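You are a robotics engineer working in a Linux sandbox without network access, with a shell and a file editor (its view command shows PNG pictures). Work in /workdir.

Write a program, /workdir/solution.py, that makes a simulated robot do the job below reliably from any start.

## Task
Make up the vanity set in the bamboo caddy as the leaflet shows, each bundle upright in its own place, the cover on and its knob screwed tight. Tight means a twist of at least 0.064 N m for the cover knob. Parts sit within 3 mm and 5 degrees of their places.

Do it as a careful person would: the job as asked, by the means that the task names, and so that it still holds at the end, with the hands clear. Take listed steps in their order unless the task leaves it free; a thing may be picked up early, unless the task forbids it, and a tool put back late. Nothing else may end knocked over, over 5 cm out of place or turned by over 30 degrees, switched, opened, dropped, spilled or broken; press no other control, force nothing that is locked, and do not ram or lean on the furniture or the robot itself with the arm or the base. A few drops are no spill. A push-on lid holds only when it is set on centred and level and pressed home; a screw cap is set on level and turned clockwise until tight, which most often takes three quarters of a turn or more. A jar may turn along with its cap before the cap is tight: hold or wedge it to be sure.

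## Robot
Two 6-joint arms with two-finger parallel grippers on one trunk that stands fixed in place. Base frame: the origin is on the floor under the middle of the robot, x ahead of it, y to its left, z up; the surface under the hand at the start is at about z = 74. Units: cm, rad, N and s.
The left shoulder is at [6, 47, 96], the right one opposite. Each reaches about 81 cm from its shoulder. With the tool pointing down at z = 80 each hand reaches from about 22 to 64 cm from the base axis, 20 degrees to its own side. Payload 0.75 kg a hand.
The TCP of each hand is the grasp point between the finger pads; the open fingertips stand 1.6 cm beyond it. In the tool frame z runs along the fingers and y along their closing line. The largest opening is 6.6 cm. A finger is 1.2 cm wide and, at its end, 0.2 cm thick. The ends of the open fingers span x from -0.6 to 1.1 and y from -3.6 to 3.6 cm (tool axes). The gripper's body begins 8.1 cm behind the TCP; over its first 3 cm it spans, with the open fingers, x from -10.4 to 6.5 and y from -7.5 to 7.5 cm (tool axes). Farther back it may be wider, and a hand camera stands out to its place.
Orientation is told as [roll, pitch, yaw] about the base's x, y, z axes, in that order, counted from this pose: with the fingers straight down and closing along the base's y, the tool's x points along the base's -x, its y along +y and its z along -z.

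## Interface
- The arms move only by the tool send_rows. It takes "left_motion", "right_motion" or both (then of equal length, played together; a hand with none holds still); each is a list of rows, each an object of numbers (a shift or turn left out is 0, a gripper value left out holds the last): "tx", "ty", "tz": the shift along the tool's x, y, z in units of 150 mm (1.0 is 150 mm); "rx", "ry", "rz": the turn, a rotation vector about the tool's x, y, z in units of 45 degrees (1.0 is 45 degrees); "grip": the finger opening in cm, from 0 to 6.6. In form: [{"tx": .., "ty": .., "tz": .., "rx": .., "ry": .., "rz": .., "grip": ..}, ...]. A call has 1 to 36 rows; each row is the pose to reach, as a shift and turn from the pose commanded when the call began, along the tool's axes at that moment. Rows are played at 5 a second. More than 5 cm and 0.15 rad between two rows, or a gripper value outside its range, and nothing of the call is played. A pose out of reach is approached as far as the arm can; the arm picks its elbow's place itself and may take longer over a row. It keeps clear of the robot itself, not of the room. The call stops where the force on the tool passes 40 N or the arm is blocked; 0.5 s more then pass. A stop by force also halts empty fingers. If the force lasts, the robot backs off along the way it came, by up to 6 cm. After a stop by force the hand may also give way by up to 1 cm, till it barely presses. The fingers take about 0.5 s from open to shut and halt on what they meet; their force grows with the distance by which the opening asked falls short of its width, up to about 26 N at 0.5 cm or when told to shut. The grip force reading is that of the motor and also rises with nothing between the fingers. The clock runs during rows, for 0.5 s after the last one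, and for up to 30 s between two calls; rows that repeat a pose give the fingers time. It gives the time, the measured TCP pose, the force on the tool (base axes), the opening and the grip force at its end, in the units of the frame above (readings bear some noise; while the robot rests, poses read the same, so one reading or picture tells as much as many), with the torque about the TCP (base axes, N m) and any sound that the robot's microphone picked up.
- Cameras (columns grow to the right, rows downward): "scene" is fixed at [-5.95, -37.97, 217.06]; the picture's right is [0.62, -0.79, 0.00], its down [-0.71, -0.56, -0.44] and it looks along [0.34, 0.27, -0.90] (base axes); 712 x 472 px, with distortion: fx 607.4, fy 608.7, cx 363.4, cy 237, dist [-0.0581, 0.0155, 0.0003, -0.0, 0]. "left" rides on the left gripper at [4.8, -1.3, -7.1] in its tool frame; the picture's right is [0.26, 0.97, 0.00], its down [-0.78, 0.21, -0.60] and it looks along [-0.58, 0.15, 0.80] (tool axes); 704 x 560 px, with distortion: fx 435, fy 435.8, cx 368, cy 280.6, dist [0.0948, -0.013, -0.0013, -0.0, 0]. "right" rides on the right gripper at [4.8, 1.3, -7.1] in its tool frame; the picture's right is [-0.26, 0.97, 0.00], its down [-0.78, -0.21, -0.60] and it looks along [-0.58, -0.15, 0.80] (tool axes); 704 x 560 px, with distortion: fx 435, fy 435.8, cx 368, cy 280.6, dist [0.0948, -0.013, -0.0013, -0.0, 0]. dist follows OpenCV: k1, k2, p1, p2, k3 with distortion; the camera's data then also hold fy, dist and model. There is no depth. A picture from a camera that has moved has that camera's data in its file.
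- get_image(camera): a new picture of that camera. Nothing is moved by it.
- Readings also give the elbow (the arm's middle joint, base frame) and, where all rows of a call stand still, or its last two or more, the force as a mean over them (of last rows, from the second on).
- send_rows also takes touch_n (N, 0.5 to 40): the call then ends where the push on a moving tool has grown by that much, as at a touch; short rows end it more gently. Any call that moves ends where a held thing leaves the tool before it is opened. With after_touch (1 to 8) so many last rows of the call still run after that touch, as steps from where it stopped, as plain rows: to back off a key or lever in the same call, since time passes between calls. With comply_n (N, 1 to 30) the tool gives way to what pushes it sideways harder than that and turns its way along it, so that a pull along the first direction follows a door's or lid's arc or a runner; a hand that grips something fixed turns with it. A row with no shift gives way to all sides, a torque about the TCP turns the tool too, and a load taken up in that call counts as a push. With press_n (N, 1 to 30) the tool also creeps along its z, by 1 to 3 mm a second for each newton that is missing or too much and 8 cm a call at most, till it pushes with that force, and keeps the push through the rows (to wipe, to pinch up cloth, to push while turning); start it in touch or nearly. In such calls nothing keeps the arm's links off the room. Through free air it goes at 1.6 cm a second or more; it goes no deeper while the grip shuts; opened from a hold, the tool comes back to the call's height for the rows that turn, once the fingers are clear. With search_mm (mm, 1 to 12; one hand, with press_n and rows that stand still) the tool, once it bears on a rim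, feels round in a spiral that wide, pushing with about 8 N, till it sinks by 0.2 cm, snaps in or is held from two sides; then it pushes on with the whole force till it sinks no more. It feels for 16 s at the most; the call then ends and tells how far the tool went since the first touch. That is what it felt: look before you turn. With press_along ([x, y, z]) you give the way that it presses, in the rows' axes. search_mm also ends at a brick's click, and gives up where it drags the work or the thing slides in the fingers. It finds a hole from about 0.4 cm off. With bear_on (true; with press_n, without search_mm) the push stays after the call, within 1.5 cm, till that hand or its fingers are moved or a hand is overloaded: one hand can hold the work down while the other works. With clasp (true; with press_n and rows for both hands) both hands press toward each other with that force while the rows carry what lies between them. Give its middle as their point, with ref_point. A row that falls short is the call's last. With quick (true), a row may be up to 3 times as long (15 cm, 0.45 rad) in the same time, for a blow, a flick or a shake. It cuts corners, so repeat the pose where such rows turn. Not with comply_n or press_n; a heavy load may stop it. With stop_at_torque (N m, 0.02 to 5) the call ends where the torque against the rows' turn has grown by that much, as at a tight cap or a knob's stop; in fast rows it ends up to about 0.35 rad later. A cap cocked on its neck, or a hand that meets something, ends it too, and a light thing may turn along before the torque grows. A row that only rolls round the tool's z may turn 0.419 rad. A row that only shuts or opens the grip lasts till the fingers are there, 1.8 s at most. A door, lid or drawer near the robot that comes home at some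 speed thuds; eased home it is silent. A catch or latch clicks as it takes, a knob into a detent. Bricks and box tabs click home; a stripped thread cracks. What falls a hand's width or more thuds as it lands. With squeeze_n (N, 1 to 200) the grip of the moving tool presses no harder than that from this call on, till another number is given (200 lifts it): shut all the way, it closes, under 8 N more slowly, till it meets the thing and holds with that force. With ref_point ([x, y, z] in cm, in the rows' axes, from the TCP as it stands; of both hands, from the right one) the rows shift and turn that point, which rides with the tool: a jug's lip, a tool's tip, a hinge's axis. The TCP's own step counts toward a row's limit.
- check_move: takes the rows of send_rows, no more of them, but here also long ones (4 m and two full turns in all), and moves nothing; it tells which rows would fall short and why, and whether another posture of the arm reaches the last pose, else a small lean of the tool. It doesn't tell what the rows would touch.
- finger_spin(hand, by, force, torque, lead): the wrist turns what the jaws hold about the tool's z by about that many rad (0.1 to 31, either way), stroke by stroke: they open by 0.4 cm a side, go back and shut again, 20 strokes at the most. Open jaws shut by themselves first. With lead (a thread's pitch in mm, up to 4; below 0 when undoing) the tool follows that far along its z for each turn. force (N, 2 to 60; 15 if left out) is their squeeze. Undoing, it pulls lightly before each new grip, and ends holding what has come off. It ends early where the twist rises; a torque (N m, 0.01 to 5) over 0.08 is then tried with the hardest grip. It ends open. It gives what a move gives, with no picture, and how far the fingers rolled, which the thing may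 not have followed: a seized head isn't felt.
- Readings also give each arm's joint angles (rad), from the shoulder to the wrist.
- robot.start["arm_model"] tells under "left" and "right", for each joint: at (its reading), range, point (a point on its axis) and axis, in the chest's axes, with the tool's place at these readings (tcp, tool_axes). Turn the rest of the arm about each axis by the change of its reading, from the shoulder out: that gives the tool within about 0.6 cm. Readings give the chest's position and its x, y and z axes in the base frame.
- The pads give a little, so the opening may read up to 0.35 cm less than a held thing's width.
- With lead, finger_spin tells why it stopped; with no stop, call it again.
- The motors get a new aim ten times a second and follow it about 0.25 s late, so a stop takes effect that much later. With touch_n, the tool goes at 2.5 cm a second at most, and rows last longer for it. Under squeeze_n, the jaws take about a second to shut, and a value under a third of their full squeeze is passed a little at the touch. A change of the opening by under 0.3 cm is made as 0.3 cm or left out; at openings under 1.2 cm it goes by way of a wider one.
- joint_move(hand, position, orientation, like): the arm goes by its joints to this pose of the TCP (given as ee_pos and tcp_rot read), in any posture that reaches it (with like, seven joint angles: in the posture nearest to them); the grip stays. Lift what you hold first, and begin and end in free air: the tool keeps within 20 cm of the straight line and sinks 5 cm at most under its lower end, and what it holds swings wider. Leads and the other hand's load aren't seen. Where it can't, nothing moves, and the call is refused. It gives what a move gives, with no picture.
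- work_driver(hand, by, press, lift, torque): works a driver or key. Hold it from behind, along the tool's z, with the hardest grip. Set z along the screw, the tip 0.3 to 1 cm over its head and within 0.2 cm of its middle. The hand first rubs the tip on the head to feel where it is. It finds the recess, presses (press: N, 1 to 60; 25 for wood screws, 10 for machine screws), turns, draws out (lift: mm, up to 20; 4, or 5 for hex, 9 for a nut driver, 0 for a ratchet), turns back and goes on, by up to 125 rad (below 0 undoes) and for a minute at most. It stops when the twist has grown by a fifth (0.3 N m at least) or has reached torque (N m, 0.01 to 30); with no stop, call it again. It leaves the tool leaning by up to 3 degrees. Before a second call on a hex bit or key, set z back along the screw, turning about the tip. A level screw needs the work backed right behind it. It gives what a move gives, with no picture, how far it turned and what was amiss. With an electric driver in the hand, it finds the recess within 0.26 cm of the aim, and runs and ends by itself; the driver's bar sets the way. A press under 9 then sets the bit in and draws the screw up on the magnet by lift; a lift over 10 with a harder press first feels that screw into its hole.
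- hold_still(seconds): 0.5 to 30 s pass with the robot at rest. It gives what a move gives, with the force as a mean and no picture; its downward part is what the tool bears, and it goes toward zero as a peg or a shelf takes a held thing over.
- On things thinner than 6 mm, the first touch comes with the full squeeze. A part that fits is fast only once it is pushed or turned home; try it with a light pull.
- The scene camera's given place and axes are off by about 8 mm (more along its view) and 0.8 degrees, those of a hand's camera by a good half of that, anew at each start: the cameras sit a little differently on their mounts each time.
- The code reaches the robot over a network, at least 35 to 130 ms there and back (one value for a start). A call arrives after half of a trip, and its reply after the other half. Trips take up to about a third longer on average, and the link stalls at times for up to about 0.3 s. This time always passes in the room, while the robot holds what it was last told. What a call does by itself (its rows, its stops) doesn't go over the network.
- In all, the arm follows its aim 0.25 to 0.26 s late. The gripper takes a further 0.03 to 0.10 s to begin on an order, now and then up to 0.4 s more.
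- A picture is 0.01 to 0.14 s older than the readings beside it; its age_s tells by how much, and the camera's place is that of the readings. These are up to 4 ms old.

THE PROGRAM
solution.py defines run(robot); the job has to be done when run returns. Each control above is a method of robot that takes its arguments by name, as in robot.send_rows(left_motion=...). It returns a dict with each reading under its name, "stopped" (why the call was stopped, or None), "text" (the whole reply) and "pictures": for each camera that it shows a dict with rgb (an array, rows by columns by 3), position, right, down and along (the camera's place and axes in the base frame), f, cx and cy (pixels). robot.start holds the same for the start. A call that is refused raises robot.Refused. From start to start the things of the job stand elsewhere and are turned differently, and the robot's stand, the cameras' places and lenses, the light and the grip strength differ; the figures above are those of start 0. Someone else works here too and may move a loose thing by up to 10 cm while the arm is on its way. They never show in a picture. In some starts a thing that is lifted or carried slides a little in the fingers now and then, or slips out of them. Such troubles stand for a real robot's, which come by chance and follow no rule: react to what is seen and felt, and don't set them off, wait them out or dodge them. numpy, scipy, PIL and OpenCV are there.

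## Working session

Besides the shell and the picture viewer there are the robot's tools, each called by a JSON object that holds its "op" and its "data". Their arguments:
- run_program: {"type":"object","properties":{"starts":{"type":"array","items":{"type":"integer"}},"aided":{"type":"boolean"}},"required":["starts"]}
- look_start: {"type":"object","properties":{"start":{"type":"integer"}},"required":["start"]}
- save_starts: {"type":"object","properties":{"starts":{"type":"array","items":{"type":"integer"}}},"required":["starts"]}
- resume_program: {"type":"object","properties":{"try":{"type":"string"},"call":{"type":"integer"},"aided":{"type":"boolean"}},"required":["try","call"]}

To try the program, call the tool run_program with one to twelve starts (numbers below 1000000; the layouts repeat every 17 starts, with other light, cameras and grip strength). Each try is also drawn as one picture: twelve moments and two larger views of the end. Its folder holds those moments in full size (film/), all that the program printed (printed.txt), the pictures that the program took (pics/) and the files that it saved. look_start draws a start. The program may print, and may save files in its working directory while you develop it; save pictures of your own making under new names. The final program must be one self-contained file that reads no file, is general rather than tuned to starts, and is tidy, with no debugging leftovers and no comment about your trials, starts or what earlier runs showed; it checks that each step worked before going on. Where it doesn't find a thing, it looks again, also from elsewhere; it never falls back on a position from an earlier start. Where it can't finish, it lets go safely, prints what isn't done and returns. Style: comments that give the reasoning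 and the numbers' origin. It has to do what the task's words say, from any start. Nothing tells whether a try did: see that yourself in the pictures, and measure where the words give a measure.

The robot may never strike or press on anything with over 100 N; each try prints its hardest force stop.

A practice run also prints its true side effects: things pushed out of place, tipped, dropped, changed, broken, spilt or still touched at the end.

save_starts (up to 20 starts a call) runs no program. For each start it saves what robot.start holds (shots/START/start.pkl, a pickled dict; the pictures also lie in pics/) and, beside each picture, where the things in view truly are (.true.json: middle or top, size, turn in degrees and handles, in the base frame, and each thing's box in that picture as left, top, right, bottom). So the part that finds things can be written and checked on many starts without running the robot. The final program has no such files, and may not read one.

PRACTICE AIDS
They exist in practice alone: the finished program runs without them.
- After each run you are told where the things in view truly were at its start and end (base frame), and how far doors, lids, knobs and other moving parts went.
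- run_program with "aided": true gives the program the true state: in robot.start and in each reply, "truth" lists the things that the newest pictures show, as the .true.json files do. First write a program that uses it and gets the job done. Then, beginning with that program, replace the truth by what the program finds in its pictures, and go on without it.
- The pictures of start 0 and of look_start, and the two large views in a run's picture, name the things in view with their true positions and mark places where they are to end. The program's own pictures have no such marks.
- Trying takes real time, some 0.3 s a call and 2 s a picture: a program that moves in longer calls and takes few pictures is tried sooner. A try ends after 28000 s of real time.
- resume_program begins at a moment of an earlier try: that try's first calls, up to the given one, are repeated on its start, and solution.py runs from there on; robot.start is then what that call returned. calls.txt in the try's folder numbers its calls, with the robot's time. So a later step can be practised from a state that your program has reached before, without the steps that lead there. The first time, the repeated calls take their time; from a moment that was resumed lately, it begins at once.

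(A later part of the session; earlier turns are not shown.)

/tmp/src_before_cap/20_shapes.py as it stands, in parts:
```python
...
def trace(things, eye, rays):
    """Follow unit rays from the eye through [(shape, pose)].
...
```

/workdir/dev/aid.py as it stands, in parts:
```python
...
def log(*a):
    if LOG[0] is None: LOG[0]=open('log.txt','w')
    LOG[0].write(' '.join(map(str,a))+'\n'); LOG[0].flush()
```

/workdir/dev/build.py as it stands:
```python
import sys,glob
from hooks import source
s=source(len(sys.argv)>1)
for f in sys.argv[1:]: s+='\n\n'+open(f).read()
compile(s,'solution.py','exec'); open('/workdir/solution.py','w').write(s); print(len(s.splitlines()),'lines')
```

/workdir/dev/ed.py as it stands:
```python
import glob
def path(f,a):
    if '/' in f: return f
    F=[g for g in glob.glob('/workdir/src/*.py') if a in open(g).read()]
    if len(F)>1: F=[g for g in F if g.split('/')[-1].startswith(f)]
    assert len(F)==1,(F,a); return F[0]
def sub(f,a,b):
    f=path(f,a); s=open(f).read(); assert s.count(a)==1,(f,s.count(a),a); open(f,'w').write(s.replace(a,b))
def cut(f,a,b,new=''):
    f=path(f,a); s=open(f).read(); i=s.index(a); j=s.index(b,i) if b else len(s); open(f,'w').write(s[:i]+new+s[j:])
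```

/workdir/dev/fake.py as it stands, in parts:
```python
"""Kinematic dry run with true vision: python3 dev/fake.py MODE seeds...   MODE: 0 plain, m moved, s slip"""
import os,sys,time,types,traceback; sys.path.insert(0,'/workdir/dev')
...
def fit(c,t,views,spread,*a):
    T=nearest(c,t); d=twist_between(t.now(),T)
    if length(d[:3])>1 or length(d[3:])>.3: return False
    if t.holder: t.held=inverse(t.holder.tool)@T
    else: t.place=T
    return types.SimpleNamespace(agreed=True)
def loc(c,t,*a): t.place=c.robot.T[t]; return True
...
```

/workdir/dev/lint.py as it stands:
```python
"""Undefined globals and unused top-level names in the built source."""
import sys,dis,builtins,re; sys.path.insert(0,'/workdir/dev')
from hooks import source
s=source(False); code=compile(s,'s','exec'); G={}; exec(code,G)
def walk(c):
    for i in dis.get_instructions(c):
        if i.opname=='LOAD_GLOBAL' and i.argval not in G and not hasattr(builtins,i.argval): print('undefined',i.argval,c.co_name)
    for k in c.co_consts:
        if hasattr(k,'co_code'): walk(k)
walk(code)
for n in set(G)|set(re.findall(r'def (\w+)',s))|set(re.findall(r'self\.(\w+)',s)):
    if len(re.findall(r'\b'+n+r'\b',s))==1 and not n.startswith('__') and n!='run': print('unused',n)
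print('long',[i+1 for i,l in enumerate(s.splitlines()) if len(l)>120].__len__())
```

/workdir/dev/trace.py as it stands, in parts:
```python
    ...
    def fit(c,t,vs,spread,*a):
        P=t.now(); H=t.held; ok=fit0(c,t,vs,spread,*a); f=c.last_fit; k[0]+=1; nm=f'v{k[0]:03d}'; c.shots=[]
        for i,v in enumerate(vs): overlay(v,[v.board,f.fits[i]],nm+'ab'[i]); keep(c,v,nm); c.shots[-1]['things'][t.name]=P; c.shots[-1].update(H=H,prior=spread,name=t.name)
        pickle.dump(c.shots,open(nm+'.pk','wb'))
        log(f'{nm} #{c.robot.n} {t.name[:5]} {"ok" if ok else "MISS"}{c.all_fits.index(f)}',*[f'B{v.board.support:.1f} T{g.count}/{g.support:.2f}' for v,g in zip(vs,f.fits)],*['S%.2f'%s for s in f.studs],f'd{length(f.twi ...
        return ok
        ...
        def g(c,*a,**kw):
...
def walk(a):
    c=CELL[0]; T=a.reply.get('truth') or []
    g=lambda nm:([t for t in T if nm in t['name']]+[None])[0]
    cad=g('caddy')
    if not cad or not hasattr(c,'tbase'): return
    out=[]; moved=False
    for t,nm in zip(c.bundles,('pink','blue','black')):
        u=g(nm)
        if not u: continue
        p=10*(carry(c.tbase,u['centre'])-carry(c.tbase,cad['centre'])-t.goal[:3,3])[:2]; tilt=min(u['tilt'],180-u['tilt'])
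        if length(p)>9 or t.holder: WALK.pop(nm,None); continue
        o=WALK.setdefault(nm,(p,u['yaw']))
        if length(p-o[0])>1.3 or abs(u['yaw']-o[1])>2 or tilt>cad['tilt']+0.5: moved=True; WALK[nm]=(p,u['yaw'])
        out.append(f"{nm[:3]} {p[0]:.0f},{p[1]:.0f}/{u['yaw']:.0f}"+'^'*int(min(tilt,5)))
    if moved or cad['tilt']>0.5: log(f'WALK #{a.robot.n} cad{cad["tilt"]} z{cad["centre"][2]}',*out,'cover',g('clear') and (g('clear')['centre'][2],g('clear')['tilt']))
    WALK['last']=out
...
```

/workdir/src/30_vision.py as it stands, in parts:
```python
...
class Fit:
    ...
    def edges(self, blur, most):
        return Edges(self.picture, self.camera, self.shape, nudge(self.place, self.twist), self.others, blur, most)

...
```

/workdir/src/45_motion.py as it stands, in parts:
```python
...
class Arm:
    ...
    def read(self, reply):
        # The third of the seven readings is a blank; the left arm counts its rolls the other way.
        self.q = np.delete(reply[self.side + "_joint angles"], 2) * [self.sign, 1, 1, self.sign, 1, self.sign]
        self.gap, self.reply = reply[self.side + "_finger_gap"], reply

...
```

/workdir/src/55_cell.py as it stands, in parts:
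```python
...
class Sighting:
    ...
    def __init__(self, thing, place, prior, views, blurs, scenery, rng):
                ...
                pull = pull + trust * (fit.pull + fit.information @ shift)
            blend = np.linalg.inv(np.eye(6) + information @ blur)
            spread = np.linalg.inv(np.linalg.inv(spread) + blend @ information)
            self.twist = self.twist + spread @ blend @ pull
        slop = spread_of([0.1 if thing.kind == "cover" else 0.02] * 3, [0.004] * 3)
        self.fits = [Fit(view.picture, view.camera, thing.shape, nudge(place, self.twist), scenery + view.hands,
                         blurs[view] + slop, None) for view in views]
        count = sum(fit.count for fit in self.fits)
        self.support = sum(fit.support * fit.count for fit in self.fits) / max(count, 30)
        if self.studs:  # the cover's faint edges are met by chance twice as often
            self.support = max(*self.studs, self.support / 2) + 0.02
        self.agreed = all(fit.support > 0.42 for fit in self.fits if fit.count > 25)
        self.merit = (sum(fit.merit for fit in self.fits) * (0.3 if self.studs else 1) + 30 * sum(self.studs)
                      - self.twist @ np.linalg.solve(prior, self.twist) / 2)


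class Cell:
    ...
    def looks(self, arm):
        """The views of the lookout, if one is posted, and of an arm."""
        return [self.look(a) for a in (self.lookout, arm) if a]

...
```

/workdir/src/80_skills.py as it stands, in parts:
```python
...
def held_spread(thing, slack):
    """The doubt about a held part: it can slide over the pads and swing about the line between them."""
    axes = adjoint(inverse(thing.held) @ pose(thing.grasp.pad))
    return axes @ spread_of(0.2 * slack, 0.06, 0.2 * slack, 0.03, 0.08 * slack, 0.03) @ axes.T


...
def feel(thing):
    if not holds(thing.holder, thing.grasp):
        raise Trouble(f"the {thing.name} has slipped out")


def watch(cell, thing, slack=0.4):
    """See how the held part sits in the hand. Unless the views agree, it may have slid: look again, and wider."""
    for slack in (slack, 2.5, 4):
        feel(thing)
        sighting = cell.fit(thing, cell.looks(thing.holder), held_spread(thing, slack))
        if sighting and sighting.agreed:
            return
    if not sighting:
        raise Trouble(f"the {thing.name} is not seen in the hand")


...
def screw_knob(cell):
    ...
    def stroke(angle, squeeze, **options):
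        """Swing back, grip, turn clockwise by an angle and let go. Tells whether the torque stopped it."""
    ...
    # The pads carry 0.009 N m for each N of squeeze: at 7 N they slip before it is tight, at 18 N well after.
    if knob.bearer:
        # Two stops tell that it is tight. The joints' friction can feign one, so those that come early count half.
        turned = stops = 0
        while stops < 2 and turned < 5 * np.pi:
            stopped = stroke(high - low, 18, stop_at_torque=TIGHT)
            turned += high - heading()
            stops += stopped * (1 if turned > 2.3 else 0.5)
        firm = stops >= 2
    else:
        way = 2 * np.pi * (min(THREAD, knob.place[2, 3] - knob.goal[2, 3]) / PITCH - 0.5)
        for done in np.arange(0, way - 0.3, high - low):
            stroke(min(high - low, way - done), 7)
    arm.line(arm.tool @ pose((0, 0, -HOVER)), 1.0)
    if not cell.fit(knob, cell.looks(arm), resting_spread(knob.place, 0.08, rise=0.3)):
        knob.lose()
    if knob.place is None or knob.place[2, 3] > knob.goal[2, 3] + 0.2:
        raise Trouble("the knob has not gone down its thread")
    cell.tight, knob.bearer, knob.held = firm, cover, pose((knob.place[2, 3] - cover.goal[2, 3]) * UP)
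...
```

```bash
cd /workdir && grep -H SOUND runs/*/log.txt | cut -c1-200 | head; grep -il 'sound\|thud\|crack' runs/*/printed.txt | head; for r in 044_start83 043_start76; do echo == $r; sed -n '/== start_knob/,$p' runs/$r/log.txt | grep 'knob ok\|stopped\|tight\|!!' | cut -c1-200; done
```

```text
== 044_start83
v065 #390 knob ok0 B0.8 T66/0.76 B0.5 T169/0.63 d0.16/1 [ 0.04 -0.2  12.88] tilt(-0.9,0.1) yaw -30.1 | true [ 0.12 -0.19 12.8 ] tilt 1 yaw 190
v066 #393 knob ok0 B0.7 T74/0.76 B0.5 T170/0.62 d0.02/0 [ 0.02  0.05 11.81] tilt(0.3,-0.0) yaw -30.6 | true [ 0.   0.  11.8] tilt 1 yaw 190
v067 #398 knob ok0 B0.7 T61/0.77 B0.5 T169/0.60 d0.01/1 [-0.    0.06 10.96] tilt(-0.3,0.7) yaw -30.5 | true [ 0.   0.  10.9] tilt 0 yaw 191
v068 #403 knob ok0 B0.8 T112/0.83 B0.7 T169/0.76 d0.05/0 [ 0.04  0.05 10.95] tilt(-0.0,0.2) yaw -30.4 | true [ 0.1   0.01 10.9 ] tilt 0 yaw 191
v069 #406 knob ok0 B0.5 T152/0.80 d0.03/1 [ 0.05  0.07 10.93] tilt(0.0,0.0) yaw -30.7 | true [ 0.1   0.01 10.9 ] tilt 0 yaw 191
v070 #408 knob ok0 B0.5 T157/0.81 d0.02/0 [ 0.04  0.06 10.92] tilt(0.1,0.0) yaw -31.1 | true [ 0.1   0.01 10.9 ] tilt 0 yaw 191
v071 #496 knob ok0 B0.6 T152/0.74 d0.05/0 [-0.03  0.01 10.37] tilt(0.1,0.0) yaw -31.1 | true [ 0.   0.  10.4] tilt 0 yaw 16
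  -> tight False
v075 #504 knob ok0 B0.5 T154/0.79 d0.19/0 [-0.07  0.04 10.34] tilt(-0.0,0.0) yaw -30.0 | true [ 0.   0.  10.4] tilt 0 yaw 16
v076 #506 knob ok0 B0.5 T155/0.76 d0.05/0 [-0.02  0.01 10.35] tilt(0.1,0.1) yaw -30.2 | true [ 0.   0.  10.4] tilt 0 yaw 16
     #520 l n29 q2 1.02 lag[0 0 0 0 0 0] F[ 0. -1. -0.] M-0.15 gap 2.64 [-0.08  0.04 10.65] stopped in row 7 (left hand): the torque grew by the amount asked; the commanded pose is now the measured on
     #528 l n29 q2 1.05 lag[0 0 0 0 0 0] F[ 2. -2. -0.] M-0.11 gap 2.67 [-0.02 -0.05 10.62] stopped in row 4 (left hand): the torque grew by the amount asked; the commanded pose is now the measured on
v077 #531 knob ok0 B0.5 T152/0.77 d0.11/0 [-0.12 -0.01 10.32] tilt(0.1,-0.0) yaw -29.9 | true [-0.1  -0.01 10.3 ] tilt 0 yaw 199
  -> tight True
!! The vanity set is made up.
!! ['pin -0,2/69', 'blu -1,-0/-17', 'bla 0,-1/52']
!! calls 537 robot 1051s real 2286s cpu 89 {'send_rows': 1856, 'get_image': 177}
== 043_start76
v060 #335 knob ok0 B0.7 T43/0.88 B0.7 T141/0.75 d0.06/1 [ 0.04 -0.08 12.57] tilt(-0.7,-0.1) yaw -89.6 | true [-0.01 -0.1  12.6 ] tilt 0 yaw -23
v061 #338 knob ok0 B0.7 T40/0.90 B0.6 T142/0.75 d0.01/1 [ 0.06  0.   11.69] tilt(-0.7,0.1) yaw -89.5 | true [ 0.09 -0.11 11.7 ] tilt 0 yaw -23
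v062 #343 knob ok0 B0.7 T39/0.92 B0.6 T135/0.70 d0.08/1 [ 0.01 -0.07 10.87] tilt(-0.3,-0.4) yaw -89.3 | true [-0.01 -0.1  10.9 ] tilt 0 yaw -18
v063 #348 knob ok0 B0.7 T114/0.91 B0.8 T156/0.92 d0.07/1 [-0.02 -0.03 10.91] tilt(-0.4,-0.1) yaw 89.4 | true [-0.01 -0.1  10.9 ] tilt 0 yaw -18
v064 #352 knob ok0 B0.5 T151/0.80 d0.02/0 [-0.03 -0.04 10.9 ] tilt(0.0,0.0) yaw -30.3 | true [-0.01 -0.1  10.9 ] tilt 0 yaw -18
v065 #354 knob ok0 B0.5 T159/0.81 d0.01/0 [-0.04 -0.04 10.89] tilt(0.0,0.1) yaw -30.7 | true [-0.01 -0.1  10.9 ] tilt 0 yaw -18
v066 #436 knob ok0 B0.7 T149/0.74 d0.12/0 [-0.09  0.   10.26] tilt(-0.0,0.1) yaw -30.8 | true [-0.1   0.01 10.4 ] tilt 0 yaw 197
  -> tight False
v070 #444 knob ok0 B0.5 T153/0.80 d0.14/0 [-0.14  0.   10.25] tilt(0.1,0.0) yaw -30.3 | true [-0.1   0.01 10.4 ] tilt 0 yaw 197
v071 #446 knob ok0 B0.5 T157/0.80 d0.04/1 [-0.18  0.01 10.26] tilt(0.2,0.0) yaw -31.0 | true [-0.1   0.01 10.4 ] tilt 0 yaw 197
     #461 l n29 q2 1.10 lag[0 0 0 0 0 0] F[-0. -0.  0.] M-0.15 gap 2.62 [-0.11 -0.05 10.67] stopped in row 12 (left hand): the torque grew by the amount asked; the commanded pose is now the measured o
     #474 l n29 q2 1.13 lag[0 0 0 0 0 0] F[1. 0. 1.] M-0.17 gap 2.65 [-0.16  0.09 10.79] stopped in row 4 (left hand): the torque grew by the amount asked; the commanded pose is now the measured one
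     #486 l n29 q2 1.13 lag[0 0 0 0 0 0] F[ 1.  0. -1.] M-0.13 gap 2.65 [-0.21  0.04 10.72] stopped in row 4 (left hand): the torque grew by the amount asked; the commanded pose is now the measured on
     #492 l n16 q2 1.11 lag[0 0 0 0 0 0] F[-2.  1. -0.] M-0.09 gap 2.65 [-0.03  0.06 10.71] stopped in row 6 (left hand): the torque grew by the amount asked; the commanded pose is now the measured on
v072 #495 knob ok0 B0.6 T150/0.80 d0.09/0 [-0.08  0.01 10.21] tilt(0.2,0.0) yaw -31.1 | true [-0.   0.  10.3] tilt 0 yaw -22
  -> tight True
!! The vanity set is made up.
!! ['pin -0,0/129', 'blu -0,-1/130', 'bla 0,-1/118']
!! calls 501 robot 1051s real 2026s cpu 79 {'send_rows': 1736, 'get_image': 124}
```

```bash
cd /workdir && export OMP_NUM_THREADS=1 OPENBLAS_NUM_THREADS=1 && python3 - <<'E'
import sys; sys.path.insert(0,'dev')
from ed import *
sub('80','''    for slack in (slack, 2.5, 4):
        feel(thing)
        sighting = cell.fit(thing, cell.looks(thing.holder), held_spread(thing, slack))
        if sighting and sighting.agreed:
            return
    if not sighting:
''','''    best = None
    for slack in (slack, 2.5, 4):
        feel(thing)
        held, sighting = thing.held, cell.fit(thing, cell.looks(thing.holder), held_spread(thing, slack))
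        # By chance alone a wide search meets up to 0.06 more of the edges.
        if sighting and (not best or sighting.share > best.share + 0.08):
            best = sighting
        else:
            thing.held = held
        if best and best.agreed:
            return
    if not best:
''')
sub('55',"        self.support = sum(fit.support * fit.count","        self.support = self.share = sum(fit.support * fit.count")
sub('80','''        firm = stops >= 2
''','''        firm = stops >= 2
        stroke(0.6, 16)  # after a stop the hand jerks back, so the last twist is one without a stop
''')
sub('dev/fake.py',"SimpleNamespace(agreed=True)","SimpleNamespace(agreed=True,share=1)")
sub('dev/trace.py',"""    cad=g('caddy')
""","""    cad=g('caddy')
    if g('knob') and g('clear') and c.knob.bearer and not c.tight: log('     YAW',g('knob')['yaw'],(g('knob')['yaw']-g('clear')['yaw'])%360)
""")
E
python3 dev/lint.py; python3 dev/fake.py 0 3 8; python3 dev/fake.py j 2 3; python3 dev/build.py dev/aid.py dev/trace.py
```

```text
long 0
3 l0,0,-0.2/38 | OK  [659s 6s]
8 r0,0,-0.9/19 l0,0,-0.2/10 | OK  [785s 10s]
2 l0,0,3.6/50 glide3.7 l0,0,-0.2/38 jolt5.7 r0,0,-0.2/30 r0,0,-0.2/30 | OK  [936s 13s]
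3 l0,0,-0.2/38 jolt2.0 l0,0,-0.2/20 l0,0,-0.2/20 | OK  [790s 7s]
2587 lines
```

{"op": "run_program", "data": {"starts": [170022,170023,170024,170027,170028,170029,170030,170031,170033,170035,170042,170008], "aided": true}}

```text
start 170022: the program ran to its end; ended at 950 s after 468 calls; force stops 0; side effects: none; picture: runs/051_start170022/film.png
truly, at the start (base frame, cm): divider middle [51.0, -10.0, 78.5], turned -91.0 degrees; divider middle [50.9, -16.0, 78.5], turned -91.0 degrees; pink swab bundle middle [36.2, 0.3, 78.6], turned -135.0 degrees; blue banded pad stack middle [59.7, 25.1, 78.3], turned 17.0 degrees; black swab bundle middle [36.0, 29.6, 78.6], turned 80.0 degrees; clear cover middle [61.0, 8.4, 78.3], turned 123.0 degrees; cover knob middle [31.2, 23.2, 75.3], turned -15.0 degrees; bamboo caddy middle [46.2, 5.1, 76.9], turned -91.0 degrees; vanity set kitting board middle [47.2, 5.1, 75.2], turned -91.0 degrees
truly, at the end (base frame, cm): divider middle [46.3, 7.6, 78.8], turned -91.0 degrees; divider middle [46.1, 2.6, 78.8], turned -91.0 degrees; pink swab bundle middle [46.4, 10.2, 79.2], turned -119.0 degrees; blue banded pad stack middle [46.2, 5.2, 78.9], turned -55.0 degrees; black swab bundle middle [46.2, 0.1, 79.2], turned -80.0 degrees; clear cover middle [46.2, 5.1, 81.5], turned 88.0 degrees; cover knob middle [46.2, 5.1, 85.2], turned 71.0 degrees
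The vanity set is made up.
['pin -1,1/-119', 'blu -1,-0/-55', 'bla -0,1/-80']
calls 468 robot 950s real 1870s cpu 74 {'send_rows': 1500, 'get_image': 122}

start 170023: the program ran to its end; ended at 1024 s after 520 calls; force stops 0; side effects: none; picture: runs/051_start170023/film.png
truly, at the start (base frame, cm): divider middle [49.3, -13.1, 78.5], turned -88.0 degrees; divider middle [49.5, -19.1, 78.5], turned -88.0 degrees; pink swab bundle middle [37.8, 36.3, 75.8], turned -174.0 degrees; blue banded pad stack middle [64.8, -1.7, 77.4], turned -84.0 degrees; black swab bundle middle [33.4, 19.7, 78.6], turned -41.0 degrees; clear cover middle [59.3, 11.4, 78.3], turned -115.0 degrees; cover knob middle [41.7, -22.4, 76.2], turned -21.0 degrees; bamboo caddy middle [43.8, 1.7, 76.9], turned -88.0 degrees; vanity set kitting board middle [44.8, 1.7, 75.2], turned -88.0 degrees
truly, at the end (base frame, cm): divider middle [43.8, 4.2, 78.8], turned -88.0 degrees; divider middle [43.9, -0.8, 78.8], turned -88.0 degrees; pink swab bundle middle [43.7, 6.8, 79.2], turned 57.0 degrees; blue banded pad stack middle [43.9, 1.6, 78.9], turned -36.0 degrees; black swab bundle middle [44.0, -3.3, 79.2], turned -151.0 degrees; clear cover middle [43.9, 1.7, 81.5], turned -89.0 degrees; cover knob middle [43.9, 1.7, 85.2], turned 61.0 degrees
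The vanity set is made up.
['pin -1,1/57', 'blu 1,1/-36', 'bla 0,0/-151']
calls 520 robot 1024s real 2012s cpu 92 {'send_rows': 1567, 'get_image': 184}

start 170024: the program ran to its end; ended at 945 s after 477 calls; force stops 0; side effects: none; picture: runs/051_start170024/film.png
truly, at the start (base frame, cm): divider middle [49.5, -20.6, 78.5], turned -86.0 degrees; divider middle [49.9, -26.6, 78.5], turned -86.0 degrees; pink swab bundle middle [33.9, -0.9, 78.6], turned -73.0 degrees; blue banded pad stack middle [59.7, -19.0, 78.3], turned 70.0 degrees; black swab bundle middle [38.2, -21.5, 78.6], turned 96.0 degrees; clear cover middle [55.2, -1.7, 78.3], turned -94.0 degrees; cover knob middle [48.6, -31.4, 76.2], turned 12.0 degrees; bamboo caddy middle [43.6, -6.0, 76.9], turned -86.0 degrees; vanity set kitting board middle [44.6, -5.9, 75.2], turned -86.0 degrees
truly, at the end (base frame, cm): divider middle [43.4, -3.5, 78.8], turned -87.0 degrees; divider middle [43.8, -8.5, 78.8], turned -87.0 degrees; pink swab bundle middle [43.3, -1.0, 79.2], turned -107.0 degrees; blue banded pad stack middle [43.6, -5.9, 78.9], turned 148.0 degrees; black swab bundle middle [43.9, -10.8, 79.2], turned 77.0 degrees; clear cover middle [43.6, -6.0, 81.5], turned -87.0 degrees; cover knob middle [43.6, -6.0, 85.2], turned -161.0 degrees
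The vanity set is made up.
['pin -0,0/-107', 'blu -1,0/148', 'bla -2,-0/77']
calls 477 robot 944s real 1874s cpu 81 {'send_rows': 1486, 'get_image': 128}

start 170027: the program ran to its end; ended at 1005 s after 495 calls; force stops 0; side effects: none; picture: runs/051_start170027/film.png
truly, at the start (base frame, cm): divider middle [52.7, -23.9, 78.5], turned -95.0 degrees; divider middle [52.2, -29.9, 78.5], turned -95.0 degrees; pink swab bundle middle [47.6, 26.3, 75.8], turned 179.0 degrees; blue banded pad stack middle [59.7, 12.8, 78.3], turned -26.0 degrees; black swab bundle middle [42.9, 9.8, 78.6], turned -157.0 degrees; clear cover middle [62.8, -16.8, 78.3], turned -117.0 degrees; cover knob middle [35.7, -19.2, 76.2], turned -93.0 degrees; bamboo caddy middle [49.0, -8.5, 76.9], turned -95.0 degrees; vanity set kitting board middle [50.0, -8.6, 75.2], turned -95.0 degrees
truly, at the end (base frame, cm): divider middle [48.8, -11.0, 78.8], turned -96.0 degrees; divider middle [49.3, -6.0, 78.8], turned -95.0 degrees; pink swab bundle middle [49.6, -3.4, 79.2], turned 27.0 degrees; blue banded pad stack middle [49.1, -8.5, 78.9], turned -15.0 degrees; black swab bundle middle [48.4, -13.4, 79.2], turned -105.0 degrees; clear cover middle [49.0, -8.4, 81.5], turned -96.0 degrees; cover knob middle [49.0, -8.4, 85.2], turned 174.0 degrees
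The vanity set is made up.
['pin -1,2/27', 'blu -0,1/-15', 'bla -1,-2/-105']
calls 495 robot 1005s real 1967s cpu 81 {'send_rows': 1576, 'get_image': 131}

start 170028: the program ran to its end; ended at 850 s after 386 calls; force stops 0; side effects: none; picture: runs/051_start170028/film.png
truly, at the start (base frame, cm): divider middle [48.9, -12.0, 78.5], turned -87.0 degrees; divider middle [49.2, -18.0, 78.5], turned -87.0 degrees; pink swab bundle middle [42.2, 24.8, 78.6], turned -74.0 degrees; blue banded pad stack middle [59.9, -13.4, 78.3], turned -122.0 degrees; black swab bundle middle [30.8, -0.1, 78.6], turned 131.0 degrees; clear cover middle [55.4, 16.9, 78.3], turned -68.0 degrees; cover knob middle [45.7, -26.8, 75.3], turned 143.0 degrees; bamboo caddy middle [43.1, 2.7, 76.9], turned -87.0 degrees; vanity set kitting board middle [44.1, 2.7, 75.2], turned -87.0 degrees
truly, at the end (base frame, cm): divider middle [43.4, -2.0, 77.8], turned 93.0 degrees; divider middle [43.0, 5.2, 78.8], turned -87.0 degrees; pink swab bundle middle [42.2, 24.8, 78.6], turned -74.0 degrees; blue banded pad stack middle [59.9, -13.4, 78.3], turned -122.0 degrees; black swab bundle middle [30.8, -0.1, 78.6], turned 131.0 degrees; clear cover middle [55.4, 17.0, 78.3], turned -68.0 degrees; cover knob middle [45.7, -26.8, 75.3], turned 143.0 degrees
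the right arm does not reach
the right divider is not where it was
the right divider is not found
the right divider is not found
the right divider is not found
the right divider is not found
the right divider is not found
the right divider is not found
Not done: right divider, pink bundle, pad stack, black bundle, cover, knob.
[]
calls 386 robot 850s real 1466s cpu 93 {'send_rows': 1018, 'get_image': 185}

start 170029: the program ran to its end; ended at 1320 s after 705 calls; force stops 0; side effects: none; picture: runs/051_start170029/film.png
truly, at the start (base frame, cm): divider middle [59.2, -20.5, 78.5], turned -87.0 degrees; divider middle [59.5, -26.5, 78.5], turned -87.0 degrees; pink swab bundle middle [32.5, 4.1, 75.8], turned 90.0 degrees; blue banded pad stack middle [71.9, 14.2, 77.4], turned 82.0 degrees; black swab bundle middle [45.8, -7.6, 78.6], turned -136.0 degrees; clear cover middle [65.5, -5.9, 78.3], turned -114.0 degrees; cover knob middle [40.9, 10.9, 76.2], turned 64.0 degrees; bamboo caddy middle [53.5, -5.7, 76.9], turned -87.0 degrees; vanity set kitting board middle [54.5, -5.7, 75.2], turned -87.0 degrees
truly, at the end (base frame, cm): divider middle [53.4, -3.2, 78.8], turned -88.0 degrees; divider middle [53.6, -8.2, 78.8], turned -88.0 degrees; pink swab bundle middle [53.4, -0.7, 79.2], turned -144.0 degrees; blue banded pad stack middle [53.5, -5.9, 78.9], turned 149.0 degrees; black swab bundle middle [53.6, -10.6, 79.2], turned -46.0 degrees; clear cover middle [53.5, -5.8, 81.5], turned 92.0 degrees; cover knob middle [53.5, -5.8, 85.2], turned 68.0 degrees
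stopped in row 5 (right hand): the held thing left the tool; the commanded pose is now the measured one
The vanity set is made up.
['pin 0,2/-144', 'blu 2,-0/149', 'bla -1,-2/-46']
calls 705 robot 1320s real 2436s cpu 96 {'send_rows': 1990, 'get_image': 175}

start 170030: the program ran to its end; ended at 951 s after 445 calls; force stops 0; side effects: none; picture: runs/051_start170030/film.png
truly, at the start (base frame, cm): divider middle [46.1, -7.8, 78.5], turned -93.0 degrees; divider middle [45.8, -13.8, 78.5], turned -93.0 degrees; pink swab bundle middle [43.5, 25.8, 78.6], turned 172.0 degrees; blue banded pad stack middle [53.6, 19.9, 78.3], turned 100.0 degrees; black swab bundle middle [29.7, 21.5, 78.6], turned -13.0 degrees; clear cover middle [56.8, -9.7, 78.3], turned 62.0 degrees; cover knob middle [34.1, 10.9, 76.2], turned 180.0 degrees; bamboo caddy middle [41.8, 7.4, 76.9], turned -93.0 degrees; vanity set kitting board middle [42.8, 7.3, 75.2], turned -93.0 degrees; vanity set leaflet middle [77.1, 7.8, 87.3], turned -97.0 degrees
truly, at the end (base frame, cm): divider middle [41.9, 9.8, 78.8], turned -93.0 degrees; divider middle [41.6, 4.8, 78.8], turned -93.0 degrees; pink swab bundle middle [42.1, 12.4, 79.2], turned 120.0 degrees; blue banded pad stack middle [41.7, 7.4, 78.9], turned 167.0 degrees; black swab bundle middle [41.5, 2.3, 79.2], turned -170.0 degrees; clear cover middle [41.7, 7.3, 81.5], turned 87.0 degrees; cover knob middle [41.7, 7.3, 85.2], turned 75.0 degrees
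The vanity set is made up.
['pin -0,0/120', 'blu 0,-1/167', 'bla 1,-0/-170']
calls 445 robot 950s real 1879s cpu 75 {'send_rows': 1498, 'get_image': 136}

start 170031: the program ran to its end; ended at 1017 s after 498 calls; force stops 0; side effects: none; picture: runs/051_start170031/film.png
truly, at the start (base frame, cm): divider middle [44.7, -6.6, 78.5], turned -87.0 degrees; divider middle [45.0, -12.6, 78.5], turned -87.0 degrees; pink swab bundle middle [39.6, 29.0, 78.6], turned -53.0 degrees; blue banded pad stack middle [61.0, 9.1, 75.8], turned -83.0 degrees; black swab bundle middle [29.7, 24.4, 78.6], turned 107.0 degrees; clear cover middle [49.4, 8.7, 78.3], turned -87.0 degrees; cover knob middle [38.2, -8.1, 76.2], turned -106.0 degrees; bamboo caddy middle [38.9, 8.1, 76.9], turned -87.0 degrees; vanity set kitting board middle [39.9, 8.2, 75.2], turned -87.0 degrees
truly, at the end (base frame, cm): divider middle [39.0, 5.7, 78.8], turned -88.0 degrees; divider middle [38.8, 10.7, 78.8], turned -88.0 degrees; pink swab bundle middle [38.7, 13.2, 79.2], turned -121.0 degrees; blue banded pad stack middle [38.9, 8.2, 78.9], turned -154.0 degrees; black swab bundle middle [39.2, 3.3, 79.2], turned 169.0 degrees; clear cover middle [38.9, 8.2, 81.5], turned 92.0 degrees; cover knob middle [38.9, 8.2, 85.2], turned -132.0 degrees; bamboo caddy middle [38.9, 8.2, 76.9], turned -87.0 degrees
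The vanity set is made up.
['pin -0,1/-121', 'blu 0,0/-154', 'bla -1,0/169']
calls 498 robot 1017s real 2029s cpu 95 {'send_rows': 1589, 'get_image': 164}

start 170033: the program ran to its end; ended at 1004 s after 477 calls; force stops 0; side effects: none; picture: runs/051_start170033/film.png
truly, at the start (base frame, cm): divider middle [47.7, -15.9, 78.5], turned -88.0 degrees; divider middle [47.9, -21.9, 78.5], turned -88.0 degrees; pink swab bundle middle [45.4, 13.5, 78.6], turned 73.0 degrees; blue banded pad stack middle [55.4, 13.3, 78.3], turned -99.0 degrees; black swab bundle middle [31.8, 15.0, 78.6], turned -109.0 degrees; clear cover middle [58.0, -5.9, 78.3], turned -82.0 degrees; cover knob middle [23.8, -16.9, 75.3], turned 61.0 degrees; bamboo caddy middle [42.2, -1.1, 76.9], turned -88.0 degrees; vanity set kitting board middle [43.2, -1.0, 75.2], turned -88.0 degrees
truly, at the end (base frame, cm): divider middle [42.1, 1.4, 78.8], turned -89.0 degrees; divider middle [42.3, -3.6, 78.8], turned -88.0 degrees; pink swab bundle middle [42.2, 3.9, 79.2], turned 88.0 degrees; blue banded pad stack middle [42.3, -1.0, 78.9], turned -129.0 degrees; black swab bundle middle [42.4, -6.1, 79.2], turned -83.0 degrees; clear cover middle [42.2, -1.1, 81.5], turned -89.0 degrees; cover knob middle [42.2, -1.1, 85.2], turned 44.0 degrees
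The vanity set is made up.
['pin 0,2/88', 'blu -1,1/-129', 'bla 0,0/-83']
calls 477 robot 1004s real 1908s cpu 102 {'send_rows': 1512, 'get_image': 143}

start 170035: the program ran to its end; ended at 1065 s after 522 calls; force stops 0; side effects: none; picture: runs/051_start170035/film.png
truly, at the start (base frame, cm): divider middle [54.2, -13.2, 78.5], turned -96.0 degrees; divider middle [53.5, -19.1, 78.5], turned -96.0 degrees; pink swab bundle middle [44.3, 18.2, 78.6], turned 120.0 degrees; blue banded pad stack middle [74.1, 18.7, 75.8], turned 85.0 degrees; black swab bundle middle [37.9, 10.5, 78.6], turned -63.0 degrees; clear cover middle [65.0, -7.1, 78.3], turned 89.0 degrees; cover knob middle [39.9, -15.6, 76.2], turned 145.0 degrees; bamboo caddy middle [50.9, 2.3, 76.9], turned -96.0 degrees; vanity set kitting board middle [51.9, 2.2, 75.2], turned -96.0 degrees
truly, at the end (base frame, cm): divider middle [51.1, 4.8, 78.8], turned -97.0 degrees; divider middle [50.6, -0.1, 78.8], turned -97.0 degrees; pink swab bundle middle [51.5, 7.4, 79.2], turned -34.0 degrees; blue banded pad stack middle [50.9, 2.3, 78.9], turned 162.0 degrees; black swab bundle middle [50.3, -2.7, 79.2], turned -61.0 degrees; clear cover middle [50.9, 2.3, 81.5], turned 83.0 degrees; cover knob middle [50.9, 2.3, 85.2], turned -145.0 degrees
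The vanity set is made up.
['pin -1,1/-34', 'blu 0,0/162', 'bla 0,-1/-61']
calls 522 robot 1065s real 2022s cpu 80 {'send_rows': 1653, 'get_image': 130}

start 170042: the program ran to its end; ended at 1061 s after 492 calls; force stops 0; side effects: none; picture: runs/051_start170042/film.png
truly, at the start (base frame, cm): divider middle [52.2, -3.2, 78.5], turned -84.0 degrees; divider middle [52.8, -9.1, 78.5], turned -84.0 degrees; pink swab bundle middle [24.5, 19.5, 75.8], turned -86.0 degrees; blue banded pad stack middle [53.3, 45.7, 75.9], turned -172.0 degrees; black swab bundle middle [37.2, 6.6, 78.6], turned 40.0 degrees; clear cover middle [60.4, -15.2, 78.1], turned 180.0 degrees; cover knob middle [46.9, -6.4, 76.2], turned -137.0 degrees; bamboo caddy middle [45.7, 11.2, 76.9], turned -84.0 degrees; vanity set kitting board middle [46.7, 11.3, 75.2], turned -84.0 degrees; vanity set leaflet middle [79.2, 22.9, 87.3], turned -74.0 degrees
truly, at the end (base frame, cm): divider middle [45.4, 13.7, 78.8], turned -84.0 degrees; divider middle [45.9, 8.8, 78.8], turned -84.0 degrees; pink swab bundle middle [45.1, 16.3, 79.2], turned 114.0 degrees; blue banded pad stack middle [45.6, 11.2, 78.9], turned 152.0 degrees; black swab bundle middle [46.1, 6.2, 79.2], turned -97.0 degrees; clear cover middle [45.7, 11.2, 81.5], turned -85.0 degrees; cover knob middle [45.7, 11.2, 85.2], turned 144.0 degrees; bamboo caddy middle [45.7, 11.3, 76.9], turned -84.0 degrees
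the right divider catches
The vanity set is made up.
['pin -0,-1/114', 'blu 1,-1/152', 'bla 1,-1/-97']
calls 492 robot 1061s real 2054s cpu 82 {'send_rows': 1660, 'get_image': 134}

start 170008: the program ran to its end; ended at 236 s after 85 calls; force stops 0; side effects: none; picture: runs/051_start170008/film.png
truly, at the start (base frame, cm): divider middle [52.2, -3.2, 78.5], turned -84.0 degrees; divider middle [52.8, -9.2, 78.5], turned -84.0 degrees; pink swab bundle middle [24.5, 19.5, 75.8], turned -86.0 degrees; blue banded pad stack middle [53.3, 45.7, 75.9], turned -172.0 degrees; black swab bundle middle [37.2, 6.6, 78.6], turned 40.0 degrees; clear cover middle [60.4, -15.2, 78.1], turned 180.0 degrees; cover knob middle [46.9, -6.5, 76.2], turned -137.0 degrees; bamboo caddy middle [45.7, 11.2, 76.9], turned -84.0 degrees; vanity set kitting board middle [46.7, 11.3, 75.2], turned -84.0 degrees
truly, at the end (base frame, cm): divider middle [52.2, -3.2, 78.5], turned -84.0 degrees; divider middle [52.8, -9.2, 78.5], turned -84.0 degrees; pink swab bundle middle [24.5, 19.5, 75.8], turned -86.0 degrees; blue banded pad stack middle [53.3, 45.7, 75.9], turned -172.0 degrees; black swab bundle middle [37.2, 6.6, 78.6], turned 40.0 degrees; clear cover middle [60.4, -15.2, 78.1], turned 180.0 degrees; cover knob middle [46.9, -6.5, 76.2], turned -137.0 degrees; bamboo caddy middle [45.7, 11.2, 76.9], turned -84.0 degrees
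no arm can move the left divider as needed
no arm can move the left divider as needed
no arm can move the left divider as needed
no arm can move the left divider as needed
no arm can move the left divider as needed
no arm can move the left divider as needed
Not done: left divider, right divider, pink bundle, pad stack, black bundle, cover, knob.
[]
calls 85 robot 236s real 516s cpu 53 {'send_rows': 221, 'get_image': 72}
```

```bash
cd /workdir; echo == 170008; grep -v '^     #' runs/051_start170008/log.txt | head -50 | cut -c1-160; echo == 170028; grep -n -B32 -A26 '!! the right arm does not reach' runs/051_start170028/log.txt | cut -c1-200
```

```text
== 170008
== advance  #0 t0
== locate left divider #34 t81
  -> 0.53 [20.99  4.96  3.6 ] tilt(0.0,0.0) yaw -0.8
== locate right divider #34 t81
  -> 0.47 [15.04  4.93  3.6 ] tilt(0.0,0.0) yaw 0.3
== locate pink bundle #34 t81
  -> 0.30 [-10.44 -20.18   0.92] tilt(-2.3,-57.3) yaw 87.7
== locate pad stack #34 t81
  -> 0.43 [-33.5   11.21   0.92] tilt(-57.3,-1.3) yaw 1.3
== locate black bundle #34 t81
  -> 0.38 [ 3.7  -8.92  3.75] tilt(-0.0,-0.0) yaw 64.7
== locate knob #34 t81
  -> 0.54 [17.72 -0.59  1.3 ] tilt(-0.0,-0.0) yaw -12.1
== locate cover #34 t81
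  -> 0.53 [27.85 11.85  2.69] tilt(6.5,1.5) yaw 82.8
== advance  #34 t81
== plan left divider #34 t81
  -> NONE
== plan left divider #34 t81
  -> NONE
== plan left divider #34 t81
  -> NONE
== plan left divider #34 t81
  -> NONE
!! no arm can move the left divider as needed
== recover  #34 t81
== advance  #34 t81
== seek left divider #34 t81
== locate left divider #43 t127
  -> 0.44 [21.03  4.92  3.6 ] tilt(0.0,0.0) yaw 0.8
== advance  #43 t127
== plan left divider #43 t127
  -> NONE
== plan left divider #43 t127
  -> NONE
== plan left divider #43 t127
  -> NONE
== plan left divider #43 t127
  -> NONE
!! no arm can move the left divider as needed
== recover  #43 t127
== advance  #43 t127
== seek left divider #43 t127
== locate left divider #53 t151
  -> 0.52 [21.    4.99  3.6 ] tilt(0.0,0.0) yaw 0.1
== advance  #53 t151
== plan left divider #53 t151
  -> NONE
== plan left divider #53 t151
  -> NONE
== 170028
102-     #91 r n12 q2 0.94 lag[-3  4 -7 -4  9 -1] F[-5. -6. -0.] M0.0 gap 4.22 [ 2.36 -0.18  8.75] tilt(-0.2,0.1) yaw 0.2 
103-     #92 l n16 q2 2.04 lag[ -2  -6  16  20   3 -20] F[-0.  4. -1.] M0.04 gap 6.60 [ -9.33 -16.24  21.38] 
104-v010 #94 right ok0 B0.8 T74/0.66 B0.8 T114/0.40 d0.18/2 [ 2.53 -0.14  8.69] tilt(-0.9,-1.3) yaw -0.6 | true [ 2.5  -0.13  8.7 ] tilt 1 yaw 0
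105-v011 #96 right ok2 B0.8 T113/0.65 B0.8 T75/0.52 d0.31/6 [2.74 0.06 8.63] tilt(-4.3,-6.0) yaw -0.1 | true [ 2.5  -0.13  8.7 ] tilt 1 yaw 0
106-     #97 r n10 q2 1.17 lag[ -8  27 -12  -9   6   5] F[ 5.  5. -1.] M-0.03 gap 4.22 [ 2.66 -0.44  8.17] tilt(-0.2,-11.5) yaw 0.0 
107-     #98 r n3 q2 1.17 lag[-7 27  0 -8  4  5] F[ 1.  2. -2.] M-0.04 gap 4.22 [ 2.53 -0.55  8.24] tilt(-0.1,-11.5) yaw 0.1 
108-v012 #100 right ok2 B0.8 T114/0.72 B0.7 T74/0.45 d0.03/0 [ 2.53 -0.53  8.28] tilt(-0.2,-11.4) yaw 0.4 | true [ 2.37 -0.72  8.4 ] tilt 8 yaw 1
109-     #101 r n3 q2 1.18 lag[ -7  -2 -14  -6   4   2] F[0. 0. 1.] M0.01 gap 4.22 [ 2.43 -0.44  8.1 ] tilt(0.2,-11.7) yaw 0.0 
110-     #102 r n3 q2 1.18 lag[-7 -2 -9 -6  0 -5] F[1. 0. 0.] M0.07 gap 4.22 [ 2.55 -0.57  7.92] tilt(-0.0,-11.4) yaw 0.0 
111-     #103 r n4 q2 1.19 lag[ -7  -3 -13  -9   3   7] F[1. 1. 0.] M-0.04 gap 4.22 [ 2.47 -0.56  7.48] tilt(0.1,-11.7) yaw -0.1 
112-     #104 r n4 q2 1.20 lag[ -7  -6 -18  -8   2   9] F[1. 1. 6.] M-0.04 gap 4.22 [ 2.29 -0.56  7.36] tilt(0.4,-12.0) yaw -0.3 
113-     #105 r n3 q2 1.21 lag[ -3  -2 -25   4  -3   2] F[4. 4. 7.] M-0.08 gap 4.22 [ 2.59 -0.51  7.27] tilt(0.2,-12.3) yaw -0.3 
114-     #106 r n14 q2 1.22 lag[ -8  -6 -21   1   7  -1] F[ 0. -1.  5.] M0.01 gap 4.22 [ 2.99 -0.5   7.18] tilt(-0.4,-12.4) yaw -0.1 
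115-     #107 r n14 q2 1.21 lag[ -5  -3 -22  -4  -4   5] F[3. 2. 6.] M0.03 gap 4.24 [ 2.8  -0.42  6.98] tilt(-1.0,-12.8) yaw -0.1 
116-     #108 r n10 q2 1.12 lag[ 7 -7 12 -6 -7  3] F[-5. -6.  1.] M-0.03 gap 4.22 [ 2.5  -0.84  6.95] tilt(0.1,-7.1) yaw 0.0 
117-     #109 r n9 q2 1.05 lag[ 6 -4 -4 -3  8  5] F[-6. -6.  3.] M-0.01 gap 4.22 [ 2.37 -0.59  6.84] tilt(0.2,-4.5) yaw -0.0 
118-     #110 r n3 q2 1.05 lag[  2  -5 -21   5   3   1] F[-1.  0.  6.] M-0.04 gap 4.22 [ 2.6  -0.54  6.71] tilt(-0.4,-4.8) yaw 0.4 
119-     #111 r n10 q2 0.95 lag[ 9 -8 -9 -2  9  2] F[-6. -4.  6.] M0.01 gap 4.22 [ 2.1  -0.27  6.6 ] tilt(0.6,-1.3) yaw -0.0 
120-     #112 r n3 q2 0.96 lag[  1   0 -25   2   6   7] F[2. 1. 5.] M-0.03 gap 4.28 [ 2.76 -0.11  6.2 ] tilt(-0.5,-1.5) yaw 0.1 
121-v013 #114 right MISS0 B0.7 T56/0.34 B0.6 T118/0.01 d0.26/6 [ 2.76 -0.11  6.19] tilt(-0.5,-1.5) yaw 0.1 | true [ 2.29 -0.32  7.  ] tilt 18 yaw -2
122-v014 #116 right ok2 B0.7 T112/0.32 B0.6 T77/0.32 d0.92/17 [ 2.22 -0.07  6.93] tilt(16.1,0.7) yaw 0.2 | true [ 2.29 -0.32  7.  ] tilt 18 yaw -2
123-v015 #118 right ok2 B0.8 T110/0.35 B0.7 T78/0.35 d0.09/3 [ 2.21 -0.15  6.95] tilt(16.1,3.2) yaw 0.3 | true [ 2.29 -0.32  7.  ] tilt 18 yaw -2
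124-     #119 r n32 q2 0.45 lag[  4  14 -55   7  29  -2] F[-6. -6.  6.] M0.05 gap 4.32 [ 1.58 -0.39  5.69] tilt(1.0,-0.2) yaw 0.7 
125-     #120 r n3 q2 0.53 lag[ -2  20 -37  -2  16   8] F[4. 2. 4.] M0.06 gap 4.32 [ 2.91 -0.1   4.63] tilt(-0.2,0.4) yaw 0.3 
126-     #121 r n7 q2 0.48 lag[ -1  22 -41  -3  29  -4] F[-7. -8.  1.] M0.04 gap 4.24 [ 2.18 -0.23  3.68] tilt(-0.1,0.1) yaw 0.5 
127-WALK #121 cad2 z77.0 cover (78.3, 0)
128-v016 #123 right MISS0 B0.6 T20/0.00 B0.2 T59/0.03 d0.00/0 [ 2.18 -0.23  3.68] tilt(-0.1,0.1) yaw 0.5 | true [2.42 0.27 5.4 ] tilt 40 yaw -2
129-v017 #125 right ok2 B0.6 T109/0.48 B0.2 T42/0.05 d0.68/25 [ 1.53 -0.39  3.74] tilt(23.9,2.4) yaw 1.6 | true [2.42 0.27 5.4 ] tilt 40 yaw -2
130-v018 #127 right ok0 B0.6 T40/0.05 B0.3 T108/0.48 d0.02/0 [ 1.52 -0.39  3.72] tilt(24.0,2.4) yaw 1.7 | true [2.42 0.27 5.4 ] tilt 40 yaw -2
131-     #128 r n1 q2 0.46 lag[  0  25 -45  -5  31  -1] F[-6. -8.  1.] M0.08 gap 4.24 [ 1.5  -0.39  4.12] tilt(23.8,2.4) yaw 1.7 
132-WALK #128 cad1 z77.0 cover (78.3, 0)
133-     #129 r n3 q2 0.48 lag[ -1  25 -25  -3   8  -1] F[ 1.  1. -0.] M0.0 gap 5.84 [ 2.06 -0.32  5.05] 
134:!! the right arm does not reach
135-== recover  #129 t252
136-     #130 r n3 q2 0.48 lag[ -1  25 -25  -2  12  -1] F[-2. -3. -1.] M-0.05 gap 6.60 [ 2.11 -0.4   5.05] 
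137-== advance  #130 t254
138-== plan right divider #130 t254
139-  -> left 0.8 w4.3 20d 20d goal
140-== take right divider #130 t254
141-     #131 r n22 q2 2.11 lag[-3 -1 -1 12 -6 -3] F[2. 1. 0.] M-0.03 gap 6.60 [ 43.3  -17.94  27.29] 
142-     #132 l n13 q2 1.22 lag[-5 -3  3 11  6 -8] F[-4.  5. -1.] M0.06 gap 5.80 [-1.16 -0.25 13.08] 
143-v019 #133 right MISS0 B0.9 T88/0.05 d0.00/0 [ 1.5  -0.39  3.9 ] tilt(0.0,0.0) yaw -0.0 | true [4.71 0.05 2.9 ] tilt 130 yaw 180
144-!! the right divider is not where it was
145-== recover  #133 t262
146-     #134 l n3 q2 1.21 lag[-5 -3  1  7  6 -6] F[-5.  4.  0.] M0.03 gap 6.60 [-1.03 -0.29 13.2 ] 
147-     #135 l n13 q2 1.19 lag[-5 20 11  1 -3  7] F[-1.  0. -2.] M-0.02 gap 6.60 [-3.49 -0.3  20.  ] 
148-== advance  #135 t267
149-== seek right divider #135 t267
150-     #136 l n21 q2 2.10 lag[  3   0  -2 -15  -5  19] F[ 3. -1.  1.] M-0.04 gap 6.60 [-40.72 -13.09  27.21] 
151-     #138 l n15 q2 1.75 lag[  7 -10  14   3   5  -4] F[-2.  3. -1.] M0.04 gap 6.60 [ -9.87 -10.61  22.31] 
152-     #140 l n11 q2 1.03 lag[ 0 -4  6  8  3  3] F[-2.  5. -2.] M-0.05 gap 6.60 [-0.93 -9.21 22.48] 
153-     #142 l n27 q2 1.25 lag[-6 -4 -8 -2  2  2] F[ 2. -0.  1.] M-0.07 gap 6.60 [-7.79  6.01 16.56] 
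154-     #144 l n11 q2 1.97 lag[ 5 11 -7  0  3 -3] F[ 4. -2. -2.] M0.0 gap 6.60 [-6.9  -3.42 17.86] 
155-== locate right divider #145 t288
156-  -> 0.00 LOST
157-     #146 l n23 q2 2.11 lag[  3  -6   4 -13 -11   5] F[ 3. -0.  3.] M0.04 gap 6.60 [-40.8  -13.17  27.08] 
158-     #148 l n16 q2 1.94 lag[  2  -7  14   7   6 -10] F[-2.  3. -1.] M0.07 gap 6.60 [-12.47 -12.46  22.14] 
159-     #150 l n11 q2 1.33 lag[-5 -9 14 -2 -3 -2] F[-4.  3. -3.] M0.02 gap 6.60 [-15.64  -3.99  25.56] 
160-     #152 l n20 q2 1.17 lag[-4 -2  5 -5  1  7] F[-4.  0.  0.] M-0.04 gap 4.00 [-27.52   0.19  21.29] 
```

```bash
cd /workdir && python3 - <<'E'
import re,glob
for f in sorted(glob.glob('runs/051*/log.txt')):
    L=open(f).read().split('== screw_knob')
    if len(L)<3: continue
    out=[]
    for m in re.finditer(r'#\d+ . n(\d+) q2 .* M(\S+) gap (\S+) \[.*?\] ?(.*)\n +YAW (\S+) (\S+)',L[-1]):
        if float(m[3])<3.1 and int(m[1])>4: out.append(f"{'S' if m[4] else '-'}{m[1]}(M{m[2]}):{m[6]}")
    print(f.split('/')[1][9:],*out,'end',m[6])
E
```

```text
170022 -29(M0.05):18.0 S29(M-0.12):343.0 S29(M-0.05):342.0 -11(M0.18):343.0 end 343.0
170023 -27(M0.06):206.0 S27(M-0.08):159.0 S27(M-0.14):158.0 -11(M0.12):150.0 end 150.0
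170024 -29(M0.06):315.0 S29(M-0.12):296.0 S29(M-0.08):286.0 -11(M0.23):286.0 end 286.0
170027 -29(M0.07):316.0 S29(M-0.14):273.0 S29(M-0.1):270.0 -11(M0.12):270.0 end 270.0
170029 -21(M0.07):76.0 S21(M-0.16):340.0 S21(M-0.18):336.0 -11(M0.1):336.0 end 336.0
170030 -29(M0.05):56.0 S29(M-0.15):358.0 S29(M-0.07):349.0 -11(M0.23):348.0 end 348.0
170031 -29(M0.06):167.0 S29(M-0.11):149.0 S29(M-0.16):145.0 -11(M0.23):136.0 end 136.0
170033 -29(M0.09):204.0 S29(M-0.15):132.0 S29(M-0.14):134.0 -11(M0.23):133.0 end 133.0
170035 -21(M0.09):248.0 -21(M0.1):148.0 S21(M-0.11):146.0 S21(M-0.12):132.0 -11(M0.14):132.0 end 132.0
170042 S29(M-0.04):42.0 -29(M0.07):254.0 S29(M-0.14):242.0 S29(M-0.14):232.0 -11(M0.26):229.0 end 229.0
```

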